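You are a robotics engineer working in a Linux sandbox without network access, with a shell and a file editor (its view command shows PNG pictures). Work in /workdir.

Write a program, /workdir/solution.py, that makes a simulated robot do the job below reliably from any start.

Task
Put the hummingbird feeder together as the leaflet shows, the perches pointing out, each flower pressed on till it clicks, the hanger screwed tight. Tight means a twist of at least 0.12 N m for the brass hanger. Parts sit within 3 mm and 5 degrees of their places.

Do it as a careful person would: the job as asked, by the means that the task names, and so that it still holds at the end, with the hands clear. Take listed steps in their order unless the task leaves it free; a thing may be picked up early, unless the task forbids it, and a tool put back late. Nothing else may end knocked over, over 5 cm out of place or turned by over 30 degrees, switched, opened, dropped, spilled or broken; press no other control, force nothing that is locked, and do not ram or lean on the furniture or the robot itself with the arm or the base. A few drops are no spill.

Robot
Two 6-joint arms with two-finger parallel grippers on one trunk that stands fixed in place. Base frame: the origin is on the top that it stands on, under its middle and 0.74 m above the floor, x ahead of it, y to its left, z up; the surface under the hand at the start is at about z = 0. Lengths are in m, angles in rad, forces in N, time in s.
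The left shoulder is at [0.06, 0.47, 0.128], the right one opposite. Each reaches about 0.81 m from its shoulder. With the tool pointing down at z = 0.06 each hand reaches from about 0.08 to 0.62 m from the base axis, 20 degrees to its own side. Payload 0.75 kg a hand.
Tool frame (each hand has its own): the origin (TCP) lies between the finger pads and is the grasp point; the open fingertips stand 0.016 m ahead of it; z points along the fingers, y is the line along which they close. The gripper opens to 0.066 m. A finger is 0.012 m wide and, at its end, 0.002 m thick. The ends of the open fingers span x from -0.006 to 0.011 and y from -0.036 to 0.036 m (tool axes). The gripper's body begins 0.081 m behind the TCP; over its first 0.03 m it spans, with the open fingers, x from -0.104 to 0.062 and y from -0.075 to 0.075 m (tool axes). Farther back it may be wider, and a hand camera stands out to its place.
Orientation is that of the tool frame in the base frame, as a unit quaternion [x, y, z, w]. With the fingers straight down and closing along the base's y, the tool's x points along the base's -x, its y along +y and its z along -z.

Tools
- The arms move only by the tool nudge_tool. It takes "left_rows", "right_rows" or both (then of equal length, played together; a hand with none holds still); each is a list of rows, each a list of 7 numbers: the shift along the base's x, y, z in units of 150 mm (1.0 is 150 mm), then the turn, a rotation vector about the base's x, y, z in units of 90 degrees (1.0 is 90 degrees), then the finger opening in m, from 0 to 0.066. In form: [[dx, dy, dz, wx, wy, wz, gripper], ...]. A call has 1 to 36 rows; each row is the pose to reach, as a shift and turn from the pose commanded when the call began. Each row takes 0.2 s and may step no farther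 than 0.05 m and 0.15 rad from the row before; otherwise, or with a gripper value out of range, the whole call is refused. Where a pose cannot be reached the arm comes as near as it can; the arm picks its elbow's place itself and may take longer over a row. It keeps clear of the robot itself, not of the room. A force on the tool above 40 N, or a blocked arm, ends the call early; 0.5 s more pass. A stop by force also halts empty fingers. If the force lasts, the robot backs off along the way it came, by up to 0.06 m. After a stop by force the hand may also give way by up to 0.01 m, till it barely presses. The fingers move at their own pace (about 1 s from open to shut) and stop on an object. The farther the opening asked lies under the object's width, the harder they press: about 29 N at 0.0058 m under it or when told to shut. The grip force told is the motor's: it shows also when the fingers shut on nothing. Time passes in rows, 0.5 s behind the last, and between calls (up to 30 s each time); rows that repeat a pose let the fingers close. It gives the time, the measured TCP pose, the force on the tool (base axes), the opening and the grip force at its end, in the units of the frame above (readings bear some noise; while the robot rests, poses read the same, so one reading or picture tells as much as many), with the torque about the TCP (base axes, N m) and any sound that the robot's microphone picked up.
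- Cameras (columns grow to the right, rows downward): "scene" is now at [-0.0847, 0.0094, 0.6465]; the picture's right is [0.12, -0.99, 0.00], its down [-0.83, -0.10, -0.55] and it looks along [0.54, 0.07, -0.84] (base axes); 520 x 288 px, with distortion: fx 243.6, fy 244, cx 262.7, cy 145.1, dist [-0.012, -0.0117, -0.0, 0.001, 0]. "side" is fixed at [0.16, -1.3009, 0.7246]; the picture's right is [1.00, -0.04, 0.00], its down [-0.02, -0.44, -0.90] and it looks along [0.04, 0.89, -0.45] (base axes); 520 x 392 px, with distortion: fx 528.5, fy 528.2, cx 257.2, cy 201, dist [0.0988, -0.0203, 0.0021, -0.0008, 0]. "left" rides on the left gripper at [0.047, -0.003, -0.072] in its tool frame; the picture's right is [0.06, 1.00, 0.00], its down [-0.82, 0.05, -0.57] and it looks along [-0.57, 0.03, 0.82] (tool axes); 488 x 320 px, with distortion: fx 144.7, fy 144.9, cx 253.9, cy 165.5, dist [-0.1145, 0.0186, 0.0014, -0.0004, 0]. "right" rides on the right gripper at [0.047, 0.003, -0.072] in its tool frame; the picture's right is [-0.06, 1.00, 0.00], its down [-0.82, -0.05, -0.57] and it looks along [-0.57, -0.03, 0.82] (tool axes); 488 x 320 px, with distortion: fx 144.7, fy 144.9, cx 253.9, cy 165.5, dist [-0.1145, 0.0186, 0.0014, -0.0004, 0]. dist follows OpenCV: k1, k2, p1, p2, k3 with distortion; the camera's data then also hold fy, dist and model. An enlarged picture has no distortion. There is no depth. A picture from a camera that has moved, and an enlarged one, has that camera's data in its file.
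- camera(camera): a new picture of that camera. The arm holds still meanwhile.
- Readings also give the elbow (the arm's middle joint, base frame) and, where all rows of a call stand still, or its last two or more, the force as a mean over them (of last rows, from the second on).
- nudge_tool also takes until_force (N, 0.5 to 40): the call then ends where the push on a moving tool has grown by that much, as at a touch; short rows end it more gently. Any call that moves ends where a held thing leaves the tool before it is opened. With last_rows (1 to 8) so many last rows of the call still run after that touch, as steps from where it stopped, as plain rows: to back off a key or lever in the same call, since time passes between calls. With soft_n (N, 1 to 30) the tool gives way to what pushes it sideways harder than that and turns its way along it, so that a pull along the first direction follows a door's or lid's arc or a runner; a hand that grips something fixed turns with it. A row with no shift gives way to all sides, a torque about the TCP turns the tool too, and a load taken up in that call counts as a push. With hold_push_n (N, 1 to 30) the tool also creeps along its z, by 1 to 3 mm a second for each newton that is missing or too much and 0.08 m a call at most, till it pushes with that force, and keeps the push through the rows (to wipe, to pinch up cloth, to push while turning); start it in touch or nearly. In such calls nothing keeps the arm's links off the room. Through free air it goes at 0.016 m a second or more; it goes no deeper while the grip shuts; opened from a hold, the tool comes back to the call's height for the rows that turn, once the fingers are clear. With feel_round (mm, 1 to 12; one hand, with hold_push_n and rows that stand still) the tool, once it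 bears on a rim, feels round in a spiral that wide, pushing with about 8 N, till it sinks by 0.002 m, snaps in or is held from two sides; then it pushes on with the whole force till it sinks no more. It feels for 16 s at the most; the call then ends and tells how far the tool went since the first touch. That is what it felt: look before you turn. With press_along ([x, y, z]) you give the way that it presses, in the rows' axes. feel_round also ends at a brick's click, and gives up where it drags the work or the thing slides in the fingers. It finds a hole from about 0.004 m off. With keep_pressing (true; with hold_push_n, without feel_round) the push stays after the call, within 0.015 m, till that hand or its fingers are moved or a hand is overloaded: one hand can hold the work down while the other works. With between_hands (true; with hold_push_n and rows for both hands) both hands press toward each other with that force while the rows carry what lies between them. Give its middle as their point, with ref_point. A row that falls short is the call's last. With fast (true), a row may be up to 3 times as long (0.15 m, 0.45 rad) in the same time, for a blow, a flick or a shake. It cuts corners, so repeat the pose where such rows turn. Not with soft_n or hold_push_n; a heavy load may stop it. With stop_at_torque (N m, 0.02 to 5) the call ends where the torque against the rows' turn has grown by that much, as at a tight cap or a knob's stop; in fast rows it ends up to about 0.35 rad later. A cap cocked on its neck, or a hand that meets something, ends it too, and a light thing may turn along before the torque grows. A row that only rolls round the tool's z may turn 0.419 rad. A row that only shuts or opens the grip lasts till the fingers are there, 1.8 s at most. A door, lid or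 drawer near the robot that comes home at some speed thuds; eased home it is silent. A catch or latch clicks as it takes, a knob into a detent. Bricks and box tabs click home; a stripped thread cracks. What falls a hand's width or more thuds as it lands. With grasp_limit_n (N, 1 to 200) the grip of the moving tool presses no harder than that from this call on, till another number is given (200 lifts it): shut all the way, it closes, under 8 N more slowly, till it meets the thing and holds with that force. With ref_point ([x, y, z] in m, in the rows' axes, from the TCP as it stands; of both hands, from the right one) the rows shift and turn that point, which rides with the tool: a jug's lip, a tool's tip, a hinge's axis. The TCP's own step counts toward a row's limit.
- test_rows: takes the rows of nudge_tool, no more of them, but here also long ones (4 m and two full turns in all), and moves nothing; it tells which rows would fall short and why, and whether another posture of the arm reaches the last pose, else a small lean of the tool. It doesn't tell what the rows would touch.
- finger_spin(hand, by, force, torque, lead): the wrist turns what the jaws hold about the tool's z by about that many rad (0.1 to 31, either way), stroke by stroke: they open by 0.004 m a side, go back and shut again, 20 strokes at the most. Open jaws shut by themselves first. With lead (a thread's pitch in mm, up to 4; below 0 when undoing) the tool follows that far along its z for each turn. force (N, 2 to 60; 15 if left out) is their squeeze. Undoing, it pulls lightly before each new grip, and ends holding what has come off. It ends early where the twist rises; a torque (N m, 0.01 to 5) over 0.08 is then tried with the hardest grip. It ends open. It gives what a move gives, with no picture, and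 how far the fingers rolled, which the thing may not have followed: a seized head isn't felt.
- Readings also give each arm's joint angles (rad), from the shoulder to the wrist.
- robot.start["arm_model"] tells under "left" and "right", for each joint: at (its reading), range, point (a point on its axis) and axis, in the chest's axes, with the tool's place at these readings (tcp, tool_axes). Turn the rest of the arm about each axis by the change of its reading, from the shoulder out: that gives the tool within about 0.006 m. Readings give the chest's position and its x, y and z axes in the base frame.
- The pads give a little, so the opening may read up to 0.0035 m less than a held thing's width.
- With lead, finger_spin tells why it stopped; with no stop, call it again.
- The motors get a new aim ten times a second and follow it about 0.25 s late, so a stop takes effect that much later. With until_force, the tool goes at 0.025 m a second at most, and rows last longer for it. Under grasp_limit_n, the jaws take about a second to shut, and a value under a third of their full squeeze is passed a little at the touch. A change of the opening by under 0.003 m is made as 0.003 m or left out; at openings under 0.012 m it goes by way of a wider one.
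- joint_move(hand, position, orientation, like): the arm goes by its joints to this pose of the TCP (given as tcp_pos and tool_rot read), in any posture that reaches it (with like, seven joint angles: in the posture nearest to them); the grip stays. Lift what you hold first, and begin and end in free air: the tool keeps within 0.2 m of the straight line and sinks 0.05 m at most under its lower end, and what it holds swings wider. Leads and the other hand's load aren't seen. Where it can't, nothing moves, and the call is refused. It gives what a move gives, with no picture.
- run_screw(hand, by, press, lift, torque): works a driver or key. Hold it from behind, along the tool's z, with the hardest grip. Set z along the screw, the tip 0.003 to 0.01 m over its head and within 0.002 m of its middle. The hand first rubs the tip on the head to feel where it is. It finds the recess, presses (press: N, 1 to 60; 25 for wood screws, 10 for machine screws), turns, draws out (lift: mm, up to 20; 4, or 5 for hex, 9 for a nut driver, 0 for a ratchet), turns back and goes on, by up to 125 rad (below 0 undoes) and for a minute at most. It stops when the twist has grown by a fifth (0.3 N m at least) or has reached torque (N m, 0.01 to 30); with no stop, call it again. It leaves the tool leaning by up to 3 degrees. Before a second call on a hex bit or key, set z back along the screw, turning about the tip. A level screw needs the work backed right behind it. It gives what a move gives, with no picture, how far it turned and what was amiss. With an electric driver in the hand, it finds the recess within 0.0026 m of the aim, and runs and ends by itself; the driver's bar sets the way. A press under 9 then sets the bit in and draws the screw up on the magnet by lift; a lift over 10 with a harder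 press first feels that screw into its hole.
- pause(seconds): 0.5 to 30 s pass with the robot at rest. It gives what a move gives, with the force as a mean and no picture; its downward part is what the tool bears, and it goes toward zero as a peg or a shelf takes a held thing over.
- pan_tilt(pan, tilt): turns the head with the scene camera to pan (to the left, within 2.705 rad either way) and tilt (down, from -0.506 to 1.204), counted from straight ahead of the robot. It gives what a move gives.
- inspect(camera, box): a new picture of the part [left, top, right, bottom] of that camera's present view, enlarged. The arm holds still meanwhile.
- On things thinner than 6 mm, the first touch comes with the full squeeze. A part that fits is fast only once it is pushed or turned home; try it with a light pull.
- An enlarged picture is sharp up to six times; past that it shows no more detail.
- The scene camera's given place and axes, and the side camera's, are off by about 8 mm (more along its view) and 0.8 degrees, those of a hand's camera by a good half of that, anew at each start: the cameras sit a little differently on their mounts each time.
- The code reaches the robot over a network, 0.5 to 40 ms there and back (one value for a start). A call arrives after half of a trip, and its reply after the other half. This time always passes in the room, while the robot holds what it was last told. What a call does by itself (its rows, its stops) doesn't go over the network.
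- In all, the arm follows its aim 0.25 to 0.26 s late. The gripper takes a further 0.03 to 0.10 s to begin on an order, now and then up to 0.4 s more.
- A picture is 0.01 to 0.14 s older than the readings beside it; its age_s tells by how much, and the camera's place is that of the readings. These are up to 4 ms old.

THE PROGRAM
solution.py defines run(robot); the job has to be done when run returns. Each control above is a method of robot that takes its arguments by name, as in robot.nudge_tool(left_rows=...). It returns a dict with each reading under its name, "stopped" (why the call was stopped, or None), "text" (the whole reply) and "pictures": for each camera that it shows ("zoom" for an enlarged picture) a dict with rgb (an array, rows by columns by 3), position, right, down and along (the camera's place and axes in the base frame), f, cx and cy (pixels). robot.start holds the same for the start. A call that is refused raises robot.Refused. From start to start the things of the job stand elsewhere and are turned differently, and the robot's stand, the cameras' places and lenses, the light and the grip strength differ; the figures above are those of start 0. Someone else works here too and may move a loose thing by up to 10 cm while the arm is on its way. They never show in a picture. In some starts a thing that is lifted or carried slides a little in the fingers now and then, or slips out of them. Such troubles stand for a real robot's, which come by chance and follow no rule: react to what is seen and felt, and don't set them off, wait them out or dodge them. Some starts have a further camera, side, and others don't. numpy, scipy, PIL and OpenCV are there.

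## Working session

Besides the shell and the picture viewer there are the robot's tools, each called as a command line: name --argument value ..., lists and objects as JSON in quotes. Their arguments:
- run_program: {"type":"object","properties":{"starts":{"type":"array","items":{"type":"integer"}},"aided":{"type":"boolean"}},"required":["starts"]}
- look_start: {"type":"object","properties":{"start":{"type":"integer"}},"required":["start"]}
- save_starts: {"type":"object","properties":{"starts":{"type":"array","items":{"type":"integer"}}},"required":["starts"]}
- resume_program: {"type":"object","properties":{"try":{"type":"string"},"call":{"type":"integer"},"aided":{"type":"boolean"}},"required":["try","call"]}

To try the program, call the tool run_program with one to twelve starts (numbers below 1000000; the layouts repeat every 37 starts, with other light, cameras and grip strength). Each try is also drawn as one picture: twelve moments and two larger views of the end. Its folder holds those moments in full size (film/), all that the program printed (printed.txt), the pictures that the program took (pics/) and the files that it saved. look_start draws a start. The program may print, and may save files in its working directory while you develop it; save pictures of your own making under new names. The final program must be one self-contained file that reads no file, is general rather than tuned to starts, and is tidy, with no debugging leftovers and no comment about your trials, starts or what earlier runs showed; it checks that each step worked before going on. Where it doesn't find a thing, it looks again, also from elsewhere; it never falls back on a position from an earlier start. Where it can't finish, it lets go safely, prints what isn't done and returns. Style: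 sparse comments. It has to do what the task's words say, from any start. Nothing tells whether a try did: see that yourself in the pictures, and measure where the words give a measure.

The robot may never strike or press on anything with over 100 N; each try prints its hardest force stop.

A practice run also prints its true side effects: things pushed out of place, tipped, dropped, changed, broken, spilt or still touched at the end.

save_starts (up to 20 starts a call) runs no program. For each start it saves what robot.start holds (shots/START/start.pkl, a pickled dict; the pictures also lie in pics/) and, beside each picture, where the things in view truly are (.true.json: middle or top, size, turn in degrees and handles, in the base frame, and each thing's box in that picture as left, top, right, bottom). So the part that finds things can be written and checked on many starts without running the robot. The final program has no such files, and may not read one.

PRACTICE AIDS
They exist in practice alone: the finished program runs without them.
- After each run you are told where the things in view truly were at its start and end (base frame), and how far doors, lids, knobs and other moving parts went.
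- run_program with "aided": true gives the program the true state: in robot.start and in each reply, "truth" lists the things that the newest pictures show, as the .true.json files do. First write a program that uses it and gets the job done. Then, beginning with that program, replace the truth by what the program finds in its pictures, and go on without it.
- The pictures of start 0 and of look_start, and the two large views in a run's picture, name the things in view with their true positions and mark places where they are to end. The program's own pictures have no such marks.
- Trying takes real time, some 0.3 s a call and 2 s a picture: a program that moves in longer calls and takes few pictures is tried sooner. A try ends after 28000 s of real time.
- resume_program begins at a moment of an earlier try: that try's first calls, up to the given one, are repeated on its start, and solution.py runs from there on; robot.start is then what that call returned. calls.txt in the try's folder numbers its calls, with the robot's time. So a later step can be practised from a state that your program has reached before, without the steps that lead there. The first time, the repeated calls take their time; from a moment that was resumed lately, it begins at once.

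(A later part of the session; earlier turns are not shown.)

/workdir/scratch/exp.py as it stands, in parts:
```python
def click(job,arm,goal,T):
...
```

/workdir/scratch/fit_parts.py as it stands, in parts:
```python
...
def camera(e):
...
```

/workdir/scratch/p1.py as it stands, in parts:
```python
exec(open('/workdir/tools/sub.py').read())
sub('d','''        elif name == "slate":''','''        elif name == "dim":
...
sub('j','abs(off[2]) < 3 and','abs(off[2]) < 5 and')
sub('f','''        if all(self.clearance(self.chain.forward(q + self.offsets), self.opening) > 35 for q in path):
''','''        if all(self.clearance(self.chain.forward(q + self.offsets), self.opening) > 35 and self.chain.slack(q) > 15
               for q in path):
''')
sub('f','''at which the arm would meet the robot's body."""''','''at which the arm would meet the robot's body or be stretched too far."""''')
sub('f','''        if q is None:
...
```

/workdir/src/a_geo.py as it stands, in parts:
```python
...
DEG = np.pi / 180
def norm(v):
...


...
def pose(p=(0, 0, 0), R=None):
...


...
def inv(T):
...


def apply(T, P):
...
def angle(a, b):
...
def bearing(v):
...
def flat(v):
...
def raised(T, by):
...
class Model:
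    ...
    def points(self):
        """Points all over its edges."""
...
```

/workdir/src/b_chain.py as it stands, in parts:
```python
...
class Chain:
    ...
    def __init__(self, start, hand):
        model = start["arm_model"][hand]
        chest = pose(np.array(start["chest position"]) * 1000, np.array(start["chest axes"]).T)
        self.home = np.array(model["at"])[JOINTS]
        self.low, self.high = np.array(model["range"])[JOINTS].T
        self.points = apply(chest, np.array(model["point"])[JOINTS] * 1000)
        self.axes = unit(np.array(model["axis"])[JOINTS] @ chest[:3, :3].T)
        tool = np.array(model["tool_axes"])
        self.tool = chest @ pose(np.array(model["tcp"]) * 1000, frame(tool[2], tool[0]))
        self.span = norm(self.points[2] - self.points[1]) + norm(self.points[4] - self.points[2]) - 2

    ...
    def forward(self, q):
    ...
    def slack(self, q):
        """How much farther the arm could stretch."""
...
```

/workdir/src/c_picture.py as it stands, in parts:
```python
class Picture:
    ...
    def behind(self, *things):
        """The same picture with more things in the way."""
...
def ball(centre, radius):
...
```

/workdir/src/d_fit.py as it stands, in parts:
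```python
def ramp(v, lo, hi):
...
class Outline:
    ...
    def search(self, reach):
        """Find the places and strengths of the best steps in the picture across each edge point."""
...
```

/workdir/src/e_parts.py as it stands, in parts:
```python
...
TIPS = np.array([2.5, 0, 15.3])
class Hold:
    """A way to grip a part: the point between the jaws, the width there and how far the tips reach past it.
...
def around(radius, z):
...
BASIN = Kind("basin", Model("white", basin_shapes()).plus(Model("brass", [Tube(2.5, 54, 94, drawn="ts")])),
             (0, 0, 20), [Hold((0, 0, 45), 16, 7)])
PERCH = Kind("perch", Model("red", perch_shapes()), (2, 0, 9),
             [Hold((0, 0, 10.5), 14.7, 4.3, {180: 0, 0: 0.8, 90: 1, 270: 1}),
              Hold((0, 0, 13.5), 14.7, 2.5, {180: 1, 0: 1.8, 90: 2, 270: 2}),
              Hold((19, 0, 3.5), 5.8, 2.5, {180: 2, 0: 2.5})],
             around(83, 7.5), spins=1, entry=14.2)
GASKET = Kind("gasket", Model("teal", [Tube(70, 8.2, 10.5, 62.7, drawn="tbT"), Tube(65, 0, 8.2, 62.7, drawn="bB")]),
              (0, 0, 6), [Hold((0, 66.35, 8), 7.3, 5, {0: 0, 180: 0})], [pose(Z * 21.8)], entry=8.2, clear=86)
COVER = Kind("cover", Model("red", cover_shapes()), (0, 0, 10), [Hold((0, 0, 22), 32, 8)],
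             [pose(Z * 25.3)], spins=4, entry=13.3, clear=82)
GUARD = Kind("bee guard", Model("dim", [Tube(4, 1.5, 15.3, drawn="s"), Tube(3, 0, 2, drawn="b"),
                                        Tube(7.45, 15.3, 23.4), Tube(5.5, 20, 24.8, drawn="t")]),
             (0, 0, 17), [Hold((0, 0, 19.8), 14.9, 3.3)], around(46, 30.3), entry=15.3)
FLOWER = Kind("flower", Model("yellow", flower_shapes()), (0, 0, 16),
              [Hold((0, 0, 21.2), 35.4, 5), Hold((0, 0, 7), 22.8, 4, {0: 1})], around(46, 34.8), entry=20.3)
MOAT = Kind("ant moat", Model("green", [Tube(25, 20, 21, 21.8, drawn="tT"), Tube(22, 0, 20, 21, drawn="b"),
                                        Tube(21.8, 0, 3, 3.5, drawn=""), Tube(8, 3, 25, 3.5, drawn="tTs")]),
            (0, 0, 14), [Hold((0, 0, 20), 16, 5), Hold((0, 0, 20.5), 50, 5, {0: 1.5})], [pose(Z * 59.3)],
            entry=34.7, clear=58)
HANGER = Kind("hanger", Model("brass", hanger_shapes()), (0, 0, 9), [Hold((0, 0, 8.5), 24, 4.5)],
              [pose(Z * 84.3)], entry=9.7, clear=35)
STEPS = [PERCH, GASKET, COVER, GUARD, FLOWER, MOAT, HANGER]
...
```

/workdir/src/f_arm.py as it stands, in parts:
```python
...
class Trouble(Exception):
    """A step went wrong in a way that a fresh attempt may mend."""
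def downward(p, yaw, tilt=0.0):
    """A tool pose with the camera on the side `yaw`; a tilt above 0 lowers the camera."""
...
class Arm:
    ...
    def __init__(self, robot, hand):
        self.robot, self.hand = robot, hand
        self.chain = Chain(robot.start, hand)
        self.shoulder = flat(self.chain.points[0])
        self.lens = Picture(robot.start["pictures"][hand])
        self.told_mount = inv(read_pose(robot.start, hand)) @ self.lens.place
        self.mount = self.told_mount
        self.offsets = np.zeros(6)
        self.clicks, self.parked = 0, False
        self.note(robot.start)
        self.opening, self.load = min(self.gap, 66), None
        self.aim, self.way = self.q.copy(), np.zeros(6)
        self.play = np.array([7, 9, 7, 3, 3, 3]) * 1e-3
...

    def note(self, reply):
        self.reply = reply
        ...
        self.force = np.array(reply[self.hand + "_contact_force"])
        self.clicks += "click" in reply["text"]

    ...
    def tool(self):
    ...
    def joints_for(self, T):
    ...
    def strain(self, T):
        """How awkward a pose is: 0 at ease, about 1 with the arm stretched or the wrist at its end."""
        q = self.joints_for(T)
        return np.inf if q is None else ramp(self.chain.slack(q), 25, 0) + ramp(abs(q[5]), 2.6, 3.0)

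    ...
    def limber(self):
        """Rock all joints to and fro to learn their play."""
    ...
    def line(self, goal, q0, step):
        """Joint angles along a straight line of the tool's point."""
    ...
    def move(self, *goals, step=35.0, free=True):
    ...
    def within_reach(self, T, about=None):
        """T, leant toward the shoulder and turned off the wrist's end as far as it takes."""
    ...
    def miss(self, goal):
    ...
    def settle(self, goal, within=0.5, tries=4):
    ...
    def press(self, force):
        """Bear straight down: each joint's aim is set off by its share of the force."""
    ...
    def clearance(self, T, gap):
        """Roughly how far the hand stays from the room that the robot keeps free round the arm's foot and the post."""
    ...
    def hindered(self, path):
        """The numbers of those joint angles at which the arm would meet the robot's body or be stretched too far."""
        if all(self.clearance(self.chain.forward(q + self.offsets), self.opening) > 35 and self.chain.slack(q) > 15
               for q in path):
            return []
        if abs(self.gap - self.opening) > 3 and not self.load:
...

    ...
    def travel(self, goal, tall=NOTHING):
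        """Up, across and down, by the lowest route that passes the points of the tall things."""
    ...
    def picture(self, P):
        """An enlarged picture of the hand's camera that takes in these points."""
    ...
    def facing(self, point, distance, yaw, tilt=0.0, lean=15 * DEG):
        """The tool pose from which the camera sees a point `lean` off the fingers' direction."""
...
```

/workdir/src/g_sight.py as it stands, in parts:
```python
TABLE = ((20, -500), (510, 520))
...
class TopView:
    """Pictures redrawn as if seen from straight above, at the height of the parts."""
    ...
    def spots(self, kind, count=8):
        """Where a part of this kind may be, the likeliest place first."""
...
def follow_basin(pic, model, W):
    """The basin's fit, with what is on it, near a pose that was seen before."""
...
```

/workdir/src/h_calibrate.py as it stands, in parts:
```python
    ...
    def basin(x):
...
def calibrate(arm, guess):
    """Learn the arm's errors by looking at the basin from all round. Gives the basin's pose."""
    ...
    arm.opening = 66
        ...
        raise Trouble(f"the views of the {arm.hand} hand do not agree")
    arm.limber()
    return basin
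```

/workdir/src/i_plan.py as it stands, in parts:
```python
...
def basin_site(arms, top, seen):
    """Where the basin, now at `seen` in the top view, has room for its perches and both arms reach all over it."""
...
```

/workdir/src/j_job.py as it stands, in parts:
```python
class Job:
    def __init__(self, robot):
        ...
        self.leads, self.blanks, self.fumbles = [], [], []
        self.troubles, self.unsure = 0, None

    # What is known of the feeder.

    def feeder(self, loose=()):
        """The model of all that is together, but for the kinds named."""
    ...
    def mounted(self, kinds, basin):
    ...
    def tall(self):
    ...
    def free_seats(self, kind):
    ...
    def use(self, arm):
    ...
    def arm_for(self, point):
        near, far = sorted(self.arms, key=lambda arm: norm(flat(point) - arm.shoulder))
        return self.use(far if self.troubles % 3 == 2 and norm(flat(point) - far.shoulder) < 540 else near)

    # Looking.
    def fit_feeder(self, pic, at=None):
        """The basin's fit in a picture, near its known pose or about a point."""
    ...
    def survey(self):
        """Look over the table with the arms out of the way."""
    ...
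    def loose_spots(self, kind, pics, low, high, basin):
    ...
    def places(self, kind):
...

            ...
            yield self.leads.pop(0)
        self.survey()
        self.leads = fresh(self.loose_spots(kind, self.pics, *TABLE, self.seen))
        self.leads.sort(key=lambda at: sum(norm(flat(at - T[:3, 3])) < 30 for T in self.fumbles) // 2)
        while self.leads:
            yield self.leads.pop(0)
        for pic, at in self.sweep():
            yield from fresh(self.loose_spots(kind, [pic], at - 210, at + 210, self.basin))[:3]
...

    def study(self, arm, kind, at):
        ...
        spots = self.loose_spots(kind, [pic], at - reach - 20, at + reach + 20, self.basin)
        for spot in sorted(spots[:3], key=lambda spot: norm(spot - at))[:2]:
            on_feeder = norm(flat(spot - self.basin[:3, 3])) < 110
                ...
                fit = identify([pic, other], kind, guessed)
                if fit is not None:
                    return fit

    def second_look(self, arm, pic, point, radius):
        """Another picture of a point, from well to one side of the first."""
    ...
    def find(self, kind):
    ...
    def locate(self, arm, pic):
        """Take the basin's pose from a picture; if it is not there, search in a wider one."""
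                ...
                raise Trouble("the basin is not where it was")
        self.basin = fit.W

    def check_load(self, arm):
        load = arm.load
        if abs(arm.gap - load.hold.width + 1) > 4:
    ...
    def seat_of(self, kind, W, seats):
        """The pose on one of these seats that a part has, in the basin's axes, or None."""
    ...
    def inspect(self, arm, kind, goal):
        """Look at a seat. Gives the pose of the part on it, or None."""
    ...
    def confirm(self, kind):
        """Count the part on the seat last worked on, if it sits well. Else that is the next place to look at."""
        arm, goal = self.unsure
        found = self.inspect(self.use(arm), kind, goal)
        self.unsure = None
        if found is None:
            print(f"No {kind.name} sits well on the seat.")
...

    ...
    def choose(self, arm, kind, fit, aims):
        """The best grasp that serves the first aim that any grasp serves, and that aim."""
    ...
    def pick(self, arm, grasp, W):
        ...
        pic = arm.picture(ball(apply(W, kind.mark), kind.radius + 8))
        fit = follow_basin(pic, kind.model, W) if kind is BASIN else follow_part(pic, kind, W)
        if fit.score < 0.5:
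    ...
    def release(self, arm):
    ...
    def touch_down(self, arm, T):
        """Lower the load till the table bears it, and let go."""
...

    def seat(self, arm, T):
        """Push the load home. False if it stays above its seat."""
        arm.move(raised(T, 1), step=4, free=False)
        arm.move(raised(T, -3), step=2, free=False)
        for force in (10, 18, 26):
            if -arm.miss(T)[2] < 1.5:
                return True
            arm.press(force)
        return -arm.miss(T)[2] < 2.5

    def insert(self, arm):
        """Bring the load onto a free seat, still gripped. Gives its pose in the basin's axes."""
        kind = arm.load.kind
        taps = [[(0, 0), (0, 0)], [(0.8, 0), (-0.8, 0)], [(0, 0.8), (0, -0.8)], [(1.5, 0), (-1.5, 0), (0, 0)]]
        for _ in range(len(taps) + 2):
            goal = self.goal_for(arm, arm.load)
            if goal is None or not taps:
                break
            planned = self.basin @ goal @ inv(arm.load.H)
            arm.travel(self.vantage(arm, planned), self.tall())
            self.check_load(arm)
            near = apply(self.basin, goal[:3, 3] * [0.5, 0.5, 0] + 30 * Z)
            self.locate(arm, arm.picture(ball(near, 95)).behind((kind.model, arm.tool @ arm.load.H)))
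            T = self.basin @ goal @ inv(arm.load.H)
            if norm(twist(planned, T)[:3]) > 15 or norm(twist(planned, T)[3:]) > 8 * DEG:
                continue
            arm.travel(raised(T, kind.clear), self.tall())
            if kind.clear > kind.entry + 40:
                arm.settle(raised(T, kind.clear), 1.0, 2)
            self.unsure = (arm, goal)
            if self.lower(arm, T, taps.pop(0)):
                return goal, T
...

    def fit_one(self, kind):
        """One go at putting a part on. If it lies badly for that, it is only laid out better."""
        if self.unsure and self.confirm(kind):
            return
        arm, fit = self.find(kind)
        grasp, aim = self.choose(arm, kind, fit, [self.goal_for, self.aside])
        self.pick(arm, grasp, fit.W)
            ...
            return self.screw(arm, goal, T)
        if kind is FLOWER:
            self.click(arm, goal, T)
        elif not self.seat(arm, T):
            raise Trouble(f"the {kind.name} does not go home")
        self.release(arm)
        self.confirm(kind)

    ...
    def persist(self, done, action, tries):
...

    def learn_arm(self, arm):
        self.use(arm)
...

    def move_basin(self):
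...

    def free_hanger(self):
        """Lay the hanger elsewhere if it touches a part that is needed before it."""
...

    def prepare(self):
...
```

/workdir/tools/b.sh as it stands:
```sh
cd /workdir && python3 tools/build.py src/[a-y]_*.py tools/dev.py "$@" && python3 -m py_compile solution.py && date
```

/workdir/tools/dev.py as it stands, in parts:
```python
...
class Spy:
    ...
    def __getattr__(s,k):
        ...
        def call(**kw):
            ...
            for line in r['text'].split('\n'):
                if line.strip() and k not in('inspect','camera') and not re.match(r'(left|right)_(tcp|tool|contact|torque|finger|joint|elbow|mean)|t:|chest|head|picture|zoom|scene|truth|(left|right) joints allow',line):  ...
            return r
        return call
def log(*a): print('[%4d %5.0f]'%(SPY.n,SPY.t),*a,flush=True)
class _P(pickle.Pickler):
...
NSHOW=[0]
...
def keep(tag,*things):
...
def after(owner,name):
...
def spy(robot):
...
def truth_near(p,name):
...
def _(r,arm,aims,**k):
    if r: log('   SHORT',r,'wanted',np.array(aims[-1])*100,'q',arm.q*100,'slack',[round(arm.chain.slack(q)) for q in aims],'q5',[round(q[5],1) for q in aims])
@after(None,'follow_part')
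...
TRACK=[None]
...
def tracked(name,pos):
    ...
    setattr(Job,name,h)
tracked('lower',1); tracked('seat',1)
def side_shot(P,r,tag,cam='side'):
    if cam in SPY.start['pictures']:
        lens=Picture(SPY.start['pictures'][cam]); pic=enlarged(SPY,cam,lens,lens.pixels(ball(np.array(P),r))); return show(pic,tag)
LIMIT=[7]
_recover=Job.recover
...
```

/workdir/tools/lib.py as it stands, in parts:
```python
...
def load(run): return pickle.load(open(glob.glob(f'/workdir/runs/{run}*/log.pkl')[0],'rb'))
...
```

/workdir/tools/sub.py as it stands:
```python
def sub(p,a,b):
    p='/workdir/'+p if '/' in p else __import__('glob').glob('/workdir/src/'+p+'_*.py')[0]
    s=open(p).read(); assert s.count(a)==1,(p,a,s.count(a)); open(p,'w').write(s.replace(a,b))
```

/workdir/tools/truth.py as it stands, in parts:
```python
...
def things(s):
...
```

View /workdir/scratch/a.png

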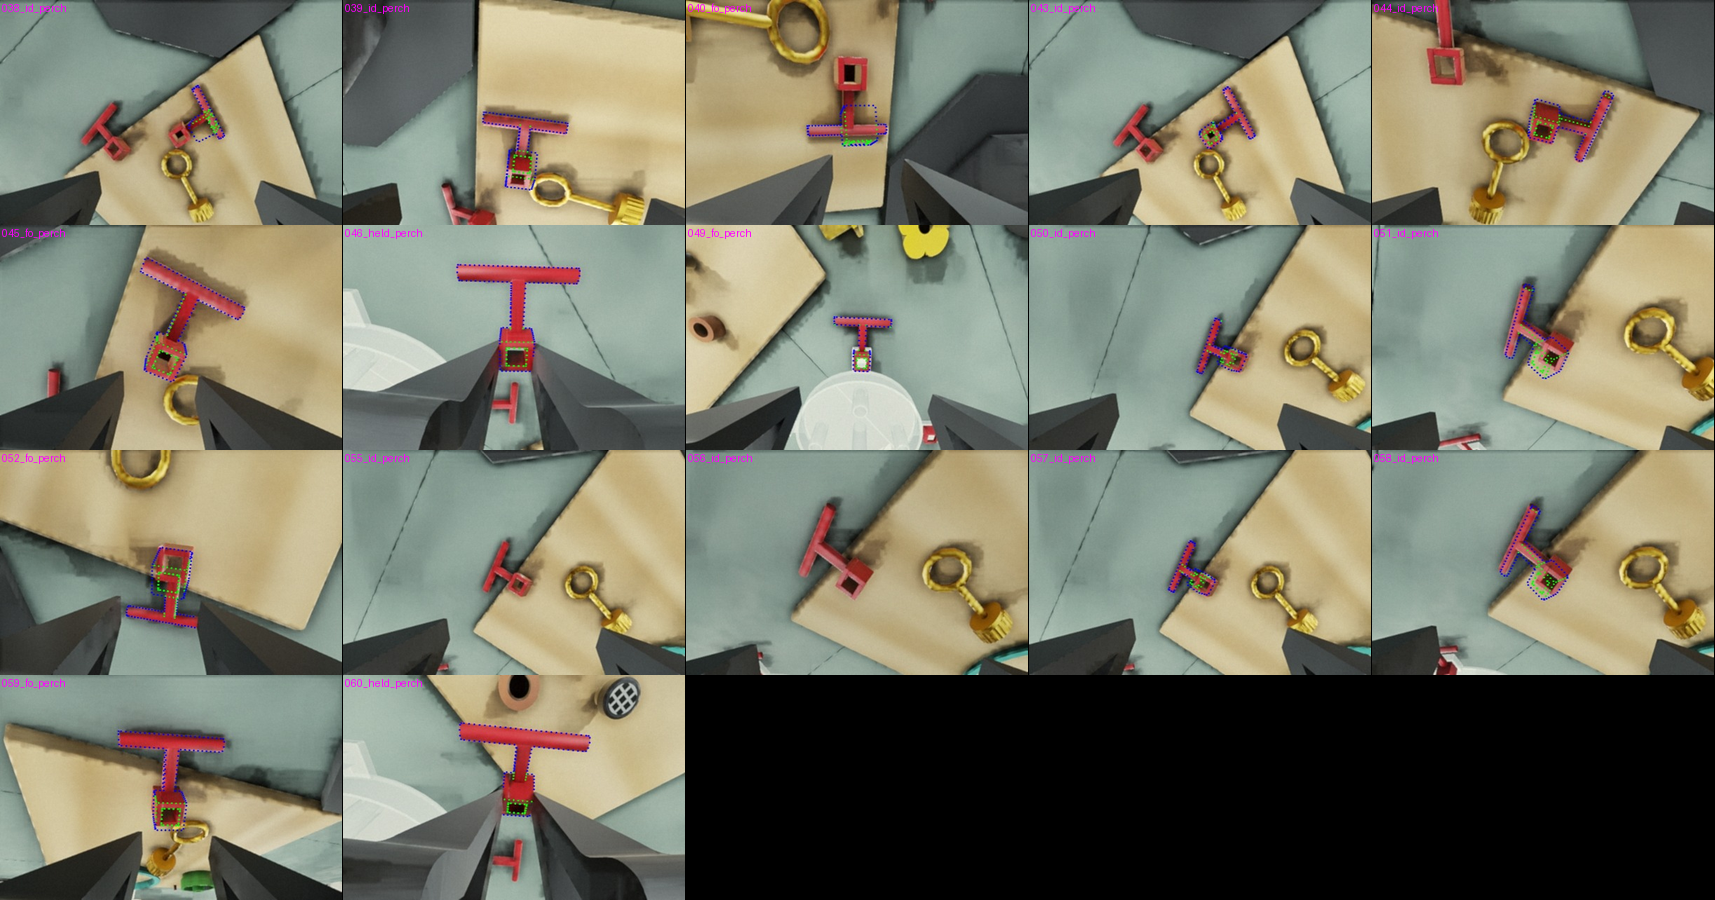

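```bash
cd /workdir; python3 - <<'EOF'
import sys; sys.path.insert(0,'tools')
from truth import things
for s in range(20):
    print(s,[(t['name'].split()[-1][:5],t['tilt'],round(t['foot_top_z'][1]*1000)) for t in things(s) if t['tilt']>4 or ('guard' in t['name'] and round(t['foot_top_z'][1]*1000) not in (25,35))])
EOF
python3 tools/dbg.py 024_start3 108-151 8 0.45 guard
```

```text
0 [('flowe', 77, 39), ('flowe', 77, 39), ('perch', 15, 26)]
1 [('guard', 5, 36), ('flowe', 77, 32), ('flowe', 77, 39), ('perch', 25, 35)]
2 [('cover', 5, 50), ('perch', 16, 32)]
3 [('perch', 28, 32)]
4 [('cover', 5, 51), ('perch', 15, 26), ('perch', 20, 29), ('perch', 16, 27)]
5 [('cover', 5, 51)]
6 [('perch', 15, 26)]
7 [('guard', 0, 36), ('flowe', 77, 39)]
8 [('flowe', 77, 39), ('perch', 16, 26)]
9 [('guard', 0, 36), ('perch', 19, 35)]
10 [('guard', 78, 17), ('flowe', 77, 37)]
11 [('guard', 180, 25)]
12 [('perch', 22, 29)]
13 []
14 [('cover', 5, 53), ('perch', 28, 39)]
15 [('flowe', 77, 32), ('perch', 33, 38)]
16 [('guard', 0, 36), ('cover', 6, 51), ('flowe', 77, 39)]
17 [('guard', 78, 18), ('guard', 78, 18), ('cover', 6, 52), ('flowe', 77, 39), ('flowe', 77, 32), ('perch', 21, 29), ('perch', 16, 28)]
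18 [('guard', 78, 18), ('cover', 5, 51), ('perch', 27, 32)]
19 [('perch', 19, 29)]
42
```

View /workdir/scratch/a.png

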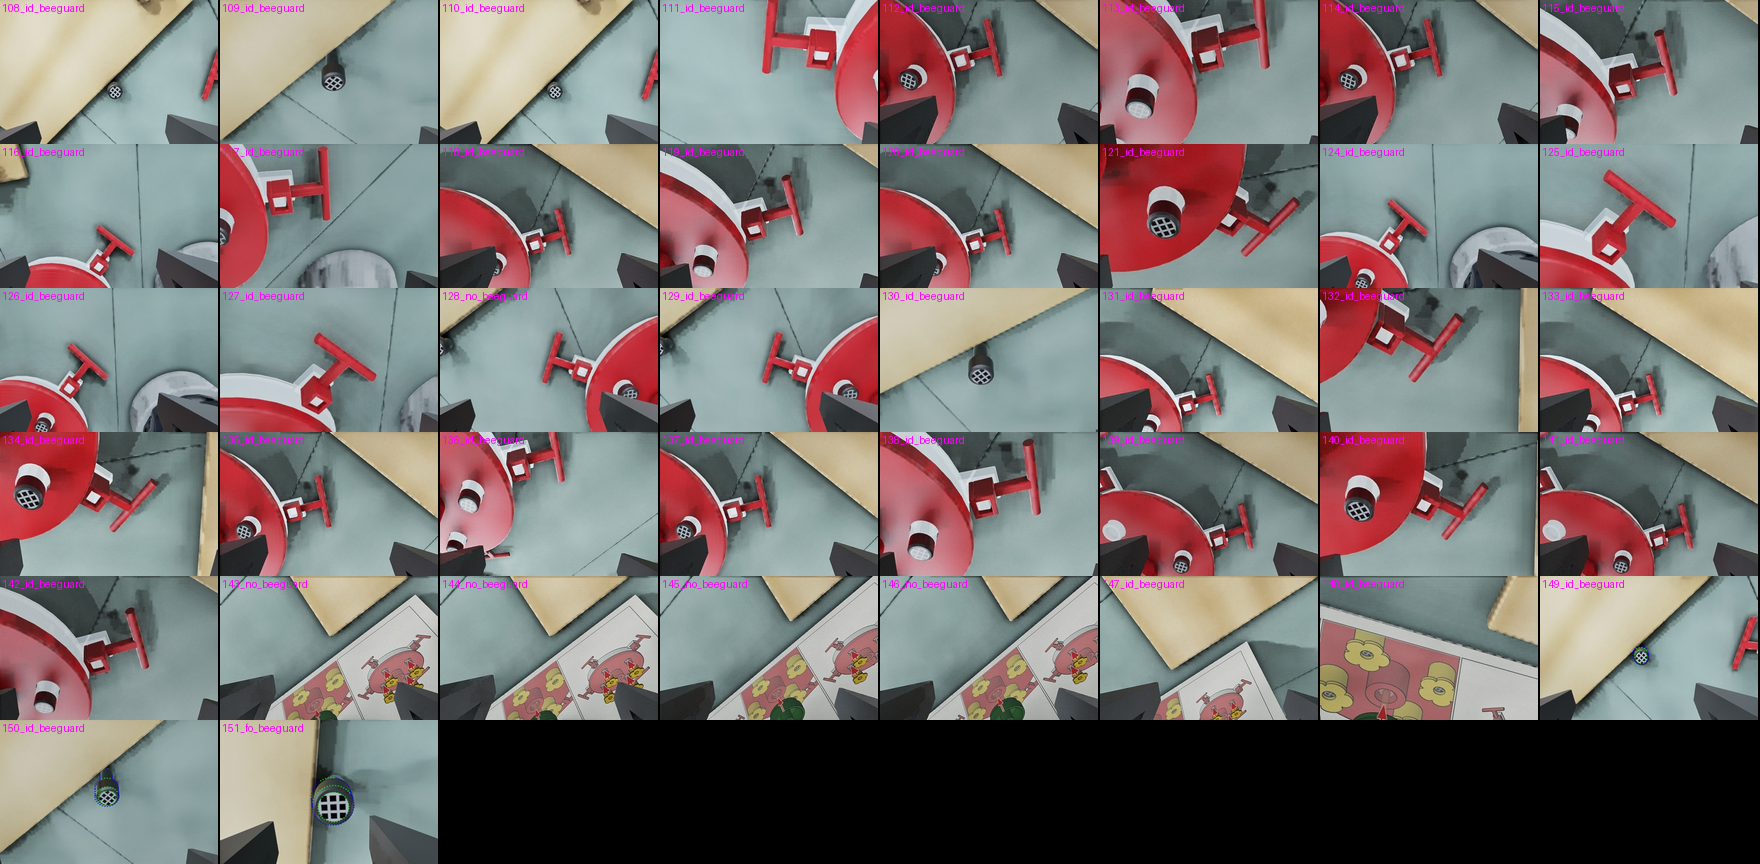

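```bash
cd /workdir
cat > scratch/p2.py <<'EOF'
exec(open('/workdir/tools/sub.py').read())
sub('b',"norm(self.points[4] - self.points[2]) - 2","norm(self.points[4] - self.points[2]) - 13")
sub('f','''        if all(self.clearance(self.chain.forward(q + self.offsets), self.opening) > 35 and self.chain.slack(q) > 15
               for q in path):
''','''        if all(self.clearance(self.chain.forward(q + self.offsets), self.opening) > 35 for q in path):
''')
sub('f','''at which the arm would meet the robot's body or be stretched too far."""''','''at which the arm would meet the robot's body."""''')
sub('f',"ramp(self.chain.slack(q), 25, 0)","ramp(self.chain.slack(q), 18, 0)")
sub('f',"self.clicks, self.parked = 0, False","self.snaps, self.parked, self.known = 0, False, False")
sub('f','''self.clicks += "click" in reply["text"]''','''self.snaps += bool(re.search(r"heard:.*(snap|click)", reply["text"]))''')
sub('h',"    arm.limber()\n","    arm.limber()\n    arm.known = True\n")
sub('e',"[Hold((0, 66.35, 8), 7.3, 5, {0: 0, 180: 0})]","[Hold((0, 66.35, 9), 7.3, 3, {0: 0, 180: 0})]")
sub('e',"around(46, 34.8), entry=20.3)","around(46, 36.8), entry=18.3)")
s=open('src/j_job.py').read()
sub('j',"        self.troubles, self.unsure = 0, None\n","        self.troubles, self.unsure = 0, None\n        self.site, self.moves = None, 0\n")
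sub('j','''        near, far = sorted(self.arms, key=lambda arm: norm(flat(point) - arm.shoulder))
        return self.use(far if self.troubles % 3 == 2 and norm(flat(point) - far.shoulder) < 540 else near)
''','''        arms = sorted((arm for arm in self.arms if arm.known), key=lambda arm: norm(flat(point) - arm.shoulder))
        change = self.troubles % 3 == 2 and norm(flat(point) - arms[-1].shoulder) < 540
        return self.use(arms[-1] if change else arms[0])
''')
sub('j','    def learn_arm'+s.split('    def learn_arm')[1].split('    def free_hanger')[0],'''    def learn_arm(self):
        """Calibrate one more arm, the nearer to the basin first."""
        if any(arm.known for arm in self.arms):
            self.site_basin()
        self.basin = None
        self.survey()
        if self.basin is None:
            raise Trouble("the basin is not in sight")
        arm = min((arm for arm in self.arms if not arm.known), key=lambda arm: norm(self.basin[:3, 3] - arm.shoulder))
        self.basin = calibrate(self.use(arm), self.basin)

    def site_basin(self):
        """Carry the basin to a better place, if there is one and the cover is not yet on."""
        stayed = self.site is not None and norm(flat(self.basin[:3, 3] - self.site)) < 25
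        if stayed or self.moves == 4 or not self.free_seats(COVER):
            return
        self.survey()
        bare = TopView([pic.behind(*self.mounted(STEPS, self.seen)) for pic in self.pics], *TABLE)
        site = basin_site(self.arms, bare, self.seen)
        if site is not None:
            self.moves += 1
            arm, middle = self.arm_for(self.basin[:3, 3]), apply(self.basin, BASIN.mark)
            arm.travel(arm.facing(middle, 260, bearing(arm.shoulder - middle)), self.tall())
            fit = self.locate(arm, arm.picture(ball(middle, 120)))
            grasp, _ = self.choose(arm, BASIN, fit, [lambda arm, grasp: arm.joints_for(raised(site @ inv(grasp.H), 45))])
            self.pick(arm, grasp, fit.W)
            T = site @ inv(arm.load.H)
            arm.move(raised(arm.tool, 12), raised(T, 38), step=20)
            self.basin = self.touch_down(arm, T)
        self.site = self.basin[:3, 3]

''')
sub('j','''        self.basin = fit.W

    def check_load''','''        self.basin = fit.W
        return fit

    def check_load''')
sub('j',"fit = follow_basin(pic, kind.model, W) if kind is BASIN else","fit = self.fit_feeder(pic) if kind is BASIN else")
sub('j','''        self.survey()
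        near, far = sorted(self.arms, key=lambda arm: norm(self.basin[:3, 3] - arm.shoulder))
        self.learn_arm(near)
        self.move_basin()
        self.learn_arm(far)
''','''        self.persist(lambda: all(arm.known for arm in self.arms), self.learn_arm, 9)
''')
sub('j','''        if self.unsure and self.confirm(kind):
            return
        arm, fit = self.find(kind)
''','''        if self.unsure:
            self.survey()
            if self.confirm(kind):
                return
        self.site_basin()
        arm, fit = self.find(kind)
        seated = self.seat_of(kind, fit.W, self.free_seats(kind))
        if seated is not None and kind is not HANGER:
            self.unsure = (arm, seated, arm.snaps)
            if self.confirm(kind):
                return
''')
sub('j','''        if kind is FLOWER:
            self.click(arm, goal, T)
        elif not self.seat(arm, T):
            raise Trouble(f"the {kind.name} does not go home")
        self.release(arm)
''','''        self.seat(arm, T)
        self.release(arm)
''')
sub('j','    def seat(self'+s.split('    def seat(self')[1].split('    def insert')[0],'''    def seat(self, arm, T):
        """Push the load home. From here on it is never lifted unseen, for it may have snapped fast."""
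        arm.load = None
        arm.move(raised(T, 1), step=4, free=False)
        arm.move(raised(T, -3), step=2, free=False)
        for force in (8, 13):
            if -arm.miss(T)[2] > 2:
                arm.press(force)

    def press_flower(self, arm, goal):
        """Bear on the flower's top with the fingertips till it snaps."""
        top, snaps = apply(self.basin @ goal, 22 * Z), arm.snaps
        poses = (downward(top, bearing(top - self.basin[:3, 3]) + yaw * DEG) @ pose(-TIPS) for yaw in (0, 180, 30, -30))
        T = min((arm.within_reach(raised(T, 30), top) for T in poses), key=lambda T: angle(T[:3, 2], -Z) + arm.strain(T) / 4)
        T = pose(top - apply(T, TIPS)) @ T
        arm.opening = 16
        arm.travel(raised(T, 25), self.tall())
        arm.move(raised(T, 6), step=10)
        arm.settle(raised(T, 6), 1.0, 3)
        arm.move(raised(T, -3), step=3, free=False)
        for force in (8, 14, 19, 23, 27, 30):
            if arm.snaps == snaps and arm.force[2] < 36:
                arm.press(force)
        self.release(arm)
        return arm.snaps > snaps

''')
sub('j',"            self.unsure = (arm, goal)\n","            self.unsure = (arm, goal, arm.snaps)\n")
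sub('j','''        arm, goal = self.unsure
        found = self.inspect(self.use(arm), kind, goal)
        self.unsure = None
''','''        arm, goal, snaps = self.unsure
        found = self.inspect(self.use(arm), kind, goal)
        for _ in range(2):
            if found is not None and kind is FLOWER and arm.snaps == snaps and not self.press_flower(arm, found):
                found = self.inspect(arm, kind, goal)
        self.unsure = None
''')
sub('j','''                if fit is not None:
                    return fit

    def second_look''','''                if fit is not None and all(norm(apply(W, kind.mark) - apply(fit.W, kind.mark)) > 13
                                           for _, W in self.mounted([kind], self.basin)):
                    return fit

    def second_look''')
sub('j',"        for spot in sorted(spots[:3], key=lambda spot: norm(spot - at))[:2]:","        for spot in sorted(spots[:3], key=lambda spot: norm(spot - at))[:1]:")
sub('j',"        self.leads.sort(key=lambda at: sum(norm(flat(at - T[:3, 3])) < 30 for T in self.fumbles) // 2)",
"        self.leads.sort(key=lambda at: sum(norm(flat(at - T[:3, 3])) < 30 for T in self.fumbles) // 2\n                        + (norm(flat(at - self.seen[:3, 3])) < 115))")
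sub('tools/dev.py',"if line.strip() and k not in('inspect','camera') and","if line.strip() and 'stops so far' not in line and k not in('inspect','camera') and")
sub('tools/dev.py',"""'slack',[round(arm.chain.slack(q)) for q in aims],'q5',[round(q[5],1) for q in aims])""","""'slack',round(min(arm.chain.slack(q) for q in aims)))""")
sub('tools/dev.py',"log('   SHORT',r,","log('   SHORT',r[:20],")
sub('tools/dev.py',"tracked('lower',1); tracked('seat',1)","""tracked('lower',1); tracked('seat',1)
@after(Job,'press_flower')
def _(r,job,arm,goal): log('  pressed',r)
@after(Arm,'press')
def _(r,arm,force): TRACK[0] is None and log('   press',force,arm.tool[:3,3],arm.force)""")
sub('tools/dev.py',"""def log(*a): print('[%4d %5.0f]'%(SPY.n,SPY.t),*a,flush=True)""","""_print=print
def print(*a,**k):
    _print(*a,file=open('log.txt','a'))
    if re.search('Trying|CHECKPOINT|No |SHORT|RESULT|not done|Done',' '.join(map(str,a))): _print(' '.join(map(str,a))[:150],flush=True)
def log(*a): print('[%4d %5.0f]'%(SPY.n,SPY.t),*a)""")
EOF
python3 scratch/p2.py; cat > scratch/exp_data.py <<'EOF'
def run(robot):
    robot=spy(robot); job=Job(robot); job.moves=4
    job.prepare(); job.survey()
    T=SPY.camera(camera='scene')['truth']; T=T['things'] if isinstance(T,dict) else T
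    kinds={'perch':PERCH,'guard':GUARD,'flower':FLOWER,'moat':MOAT}
    items=[(kinds[t['name'].split()[-1]],np.array(t['centre'])*1000,t) for t in T if t['name'].split()[-1] in kinds]
    items+=[(HANGER,job.loose_spots(HANGER,job.pics,*TABLE,job.seen)[0],None)]
    rng=np.random.default_rng(1)
    for kind,at,t in sorted(items,key=lambda i:-i[1][1]):
        try:
            at=flat(at+rng.normal(0,4,3))+15*Z; arm=job.arm_for(at); arm.opening,reach=66,kind.radius+45
            arm.travel(arm.facing(at,185+0.8*kind.radius,bearing(arm.shoulder-at)),job.tall())
            pic=arm.picture(ball(at,reach)); other=job.second_look(arm,pic,at,kind.radius+22)
            if t: t=truth_near(at,t['name']) or t
            NSHOW[0]+=1; keep('data',pic,other,kind,at,t,job.basin)
        except Trouble as e: print('Trying',e)
EOF
sh tools/b.sh scratch/exp_data.py
```

```text
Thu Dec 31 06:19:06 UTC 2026
```

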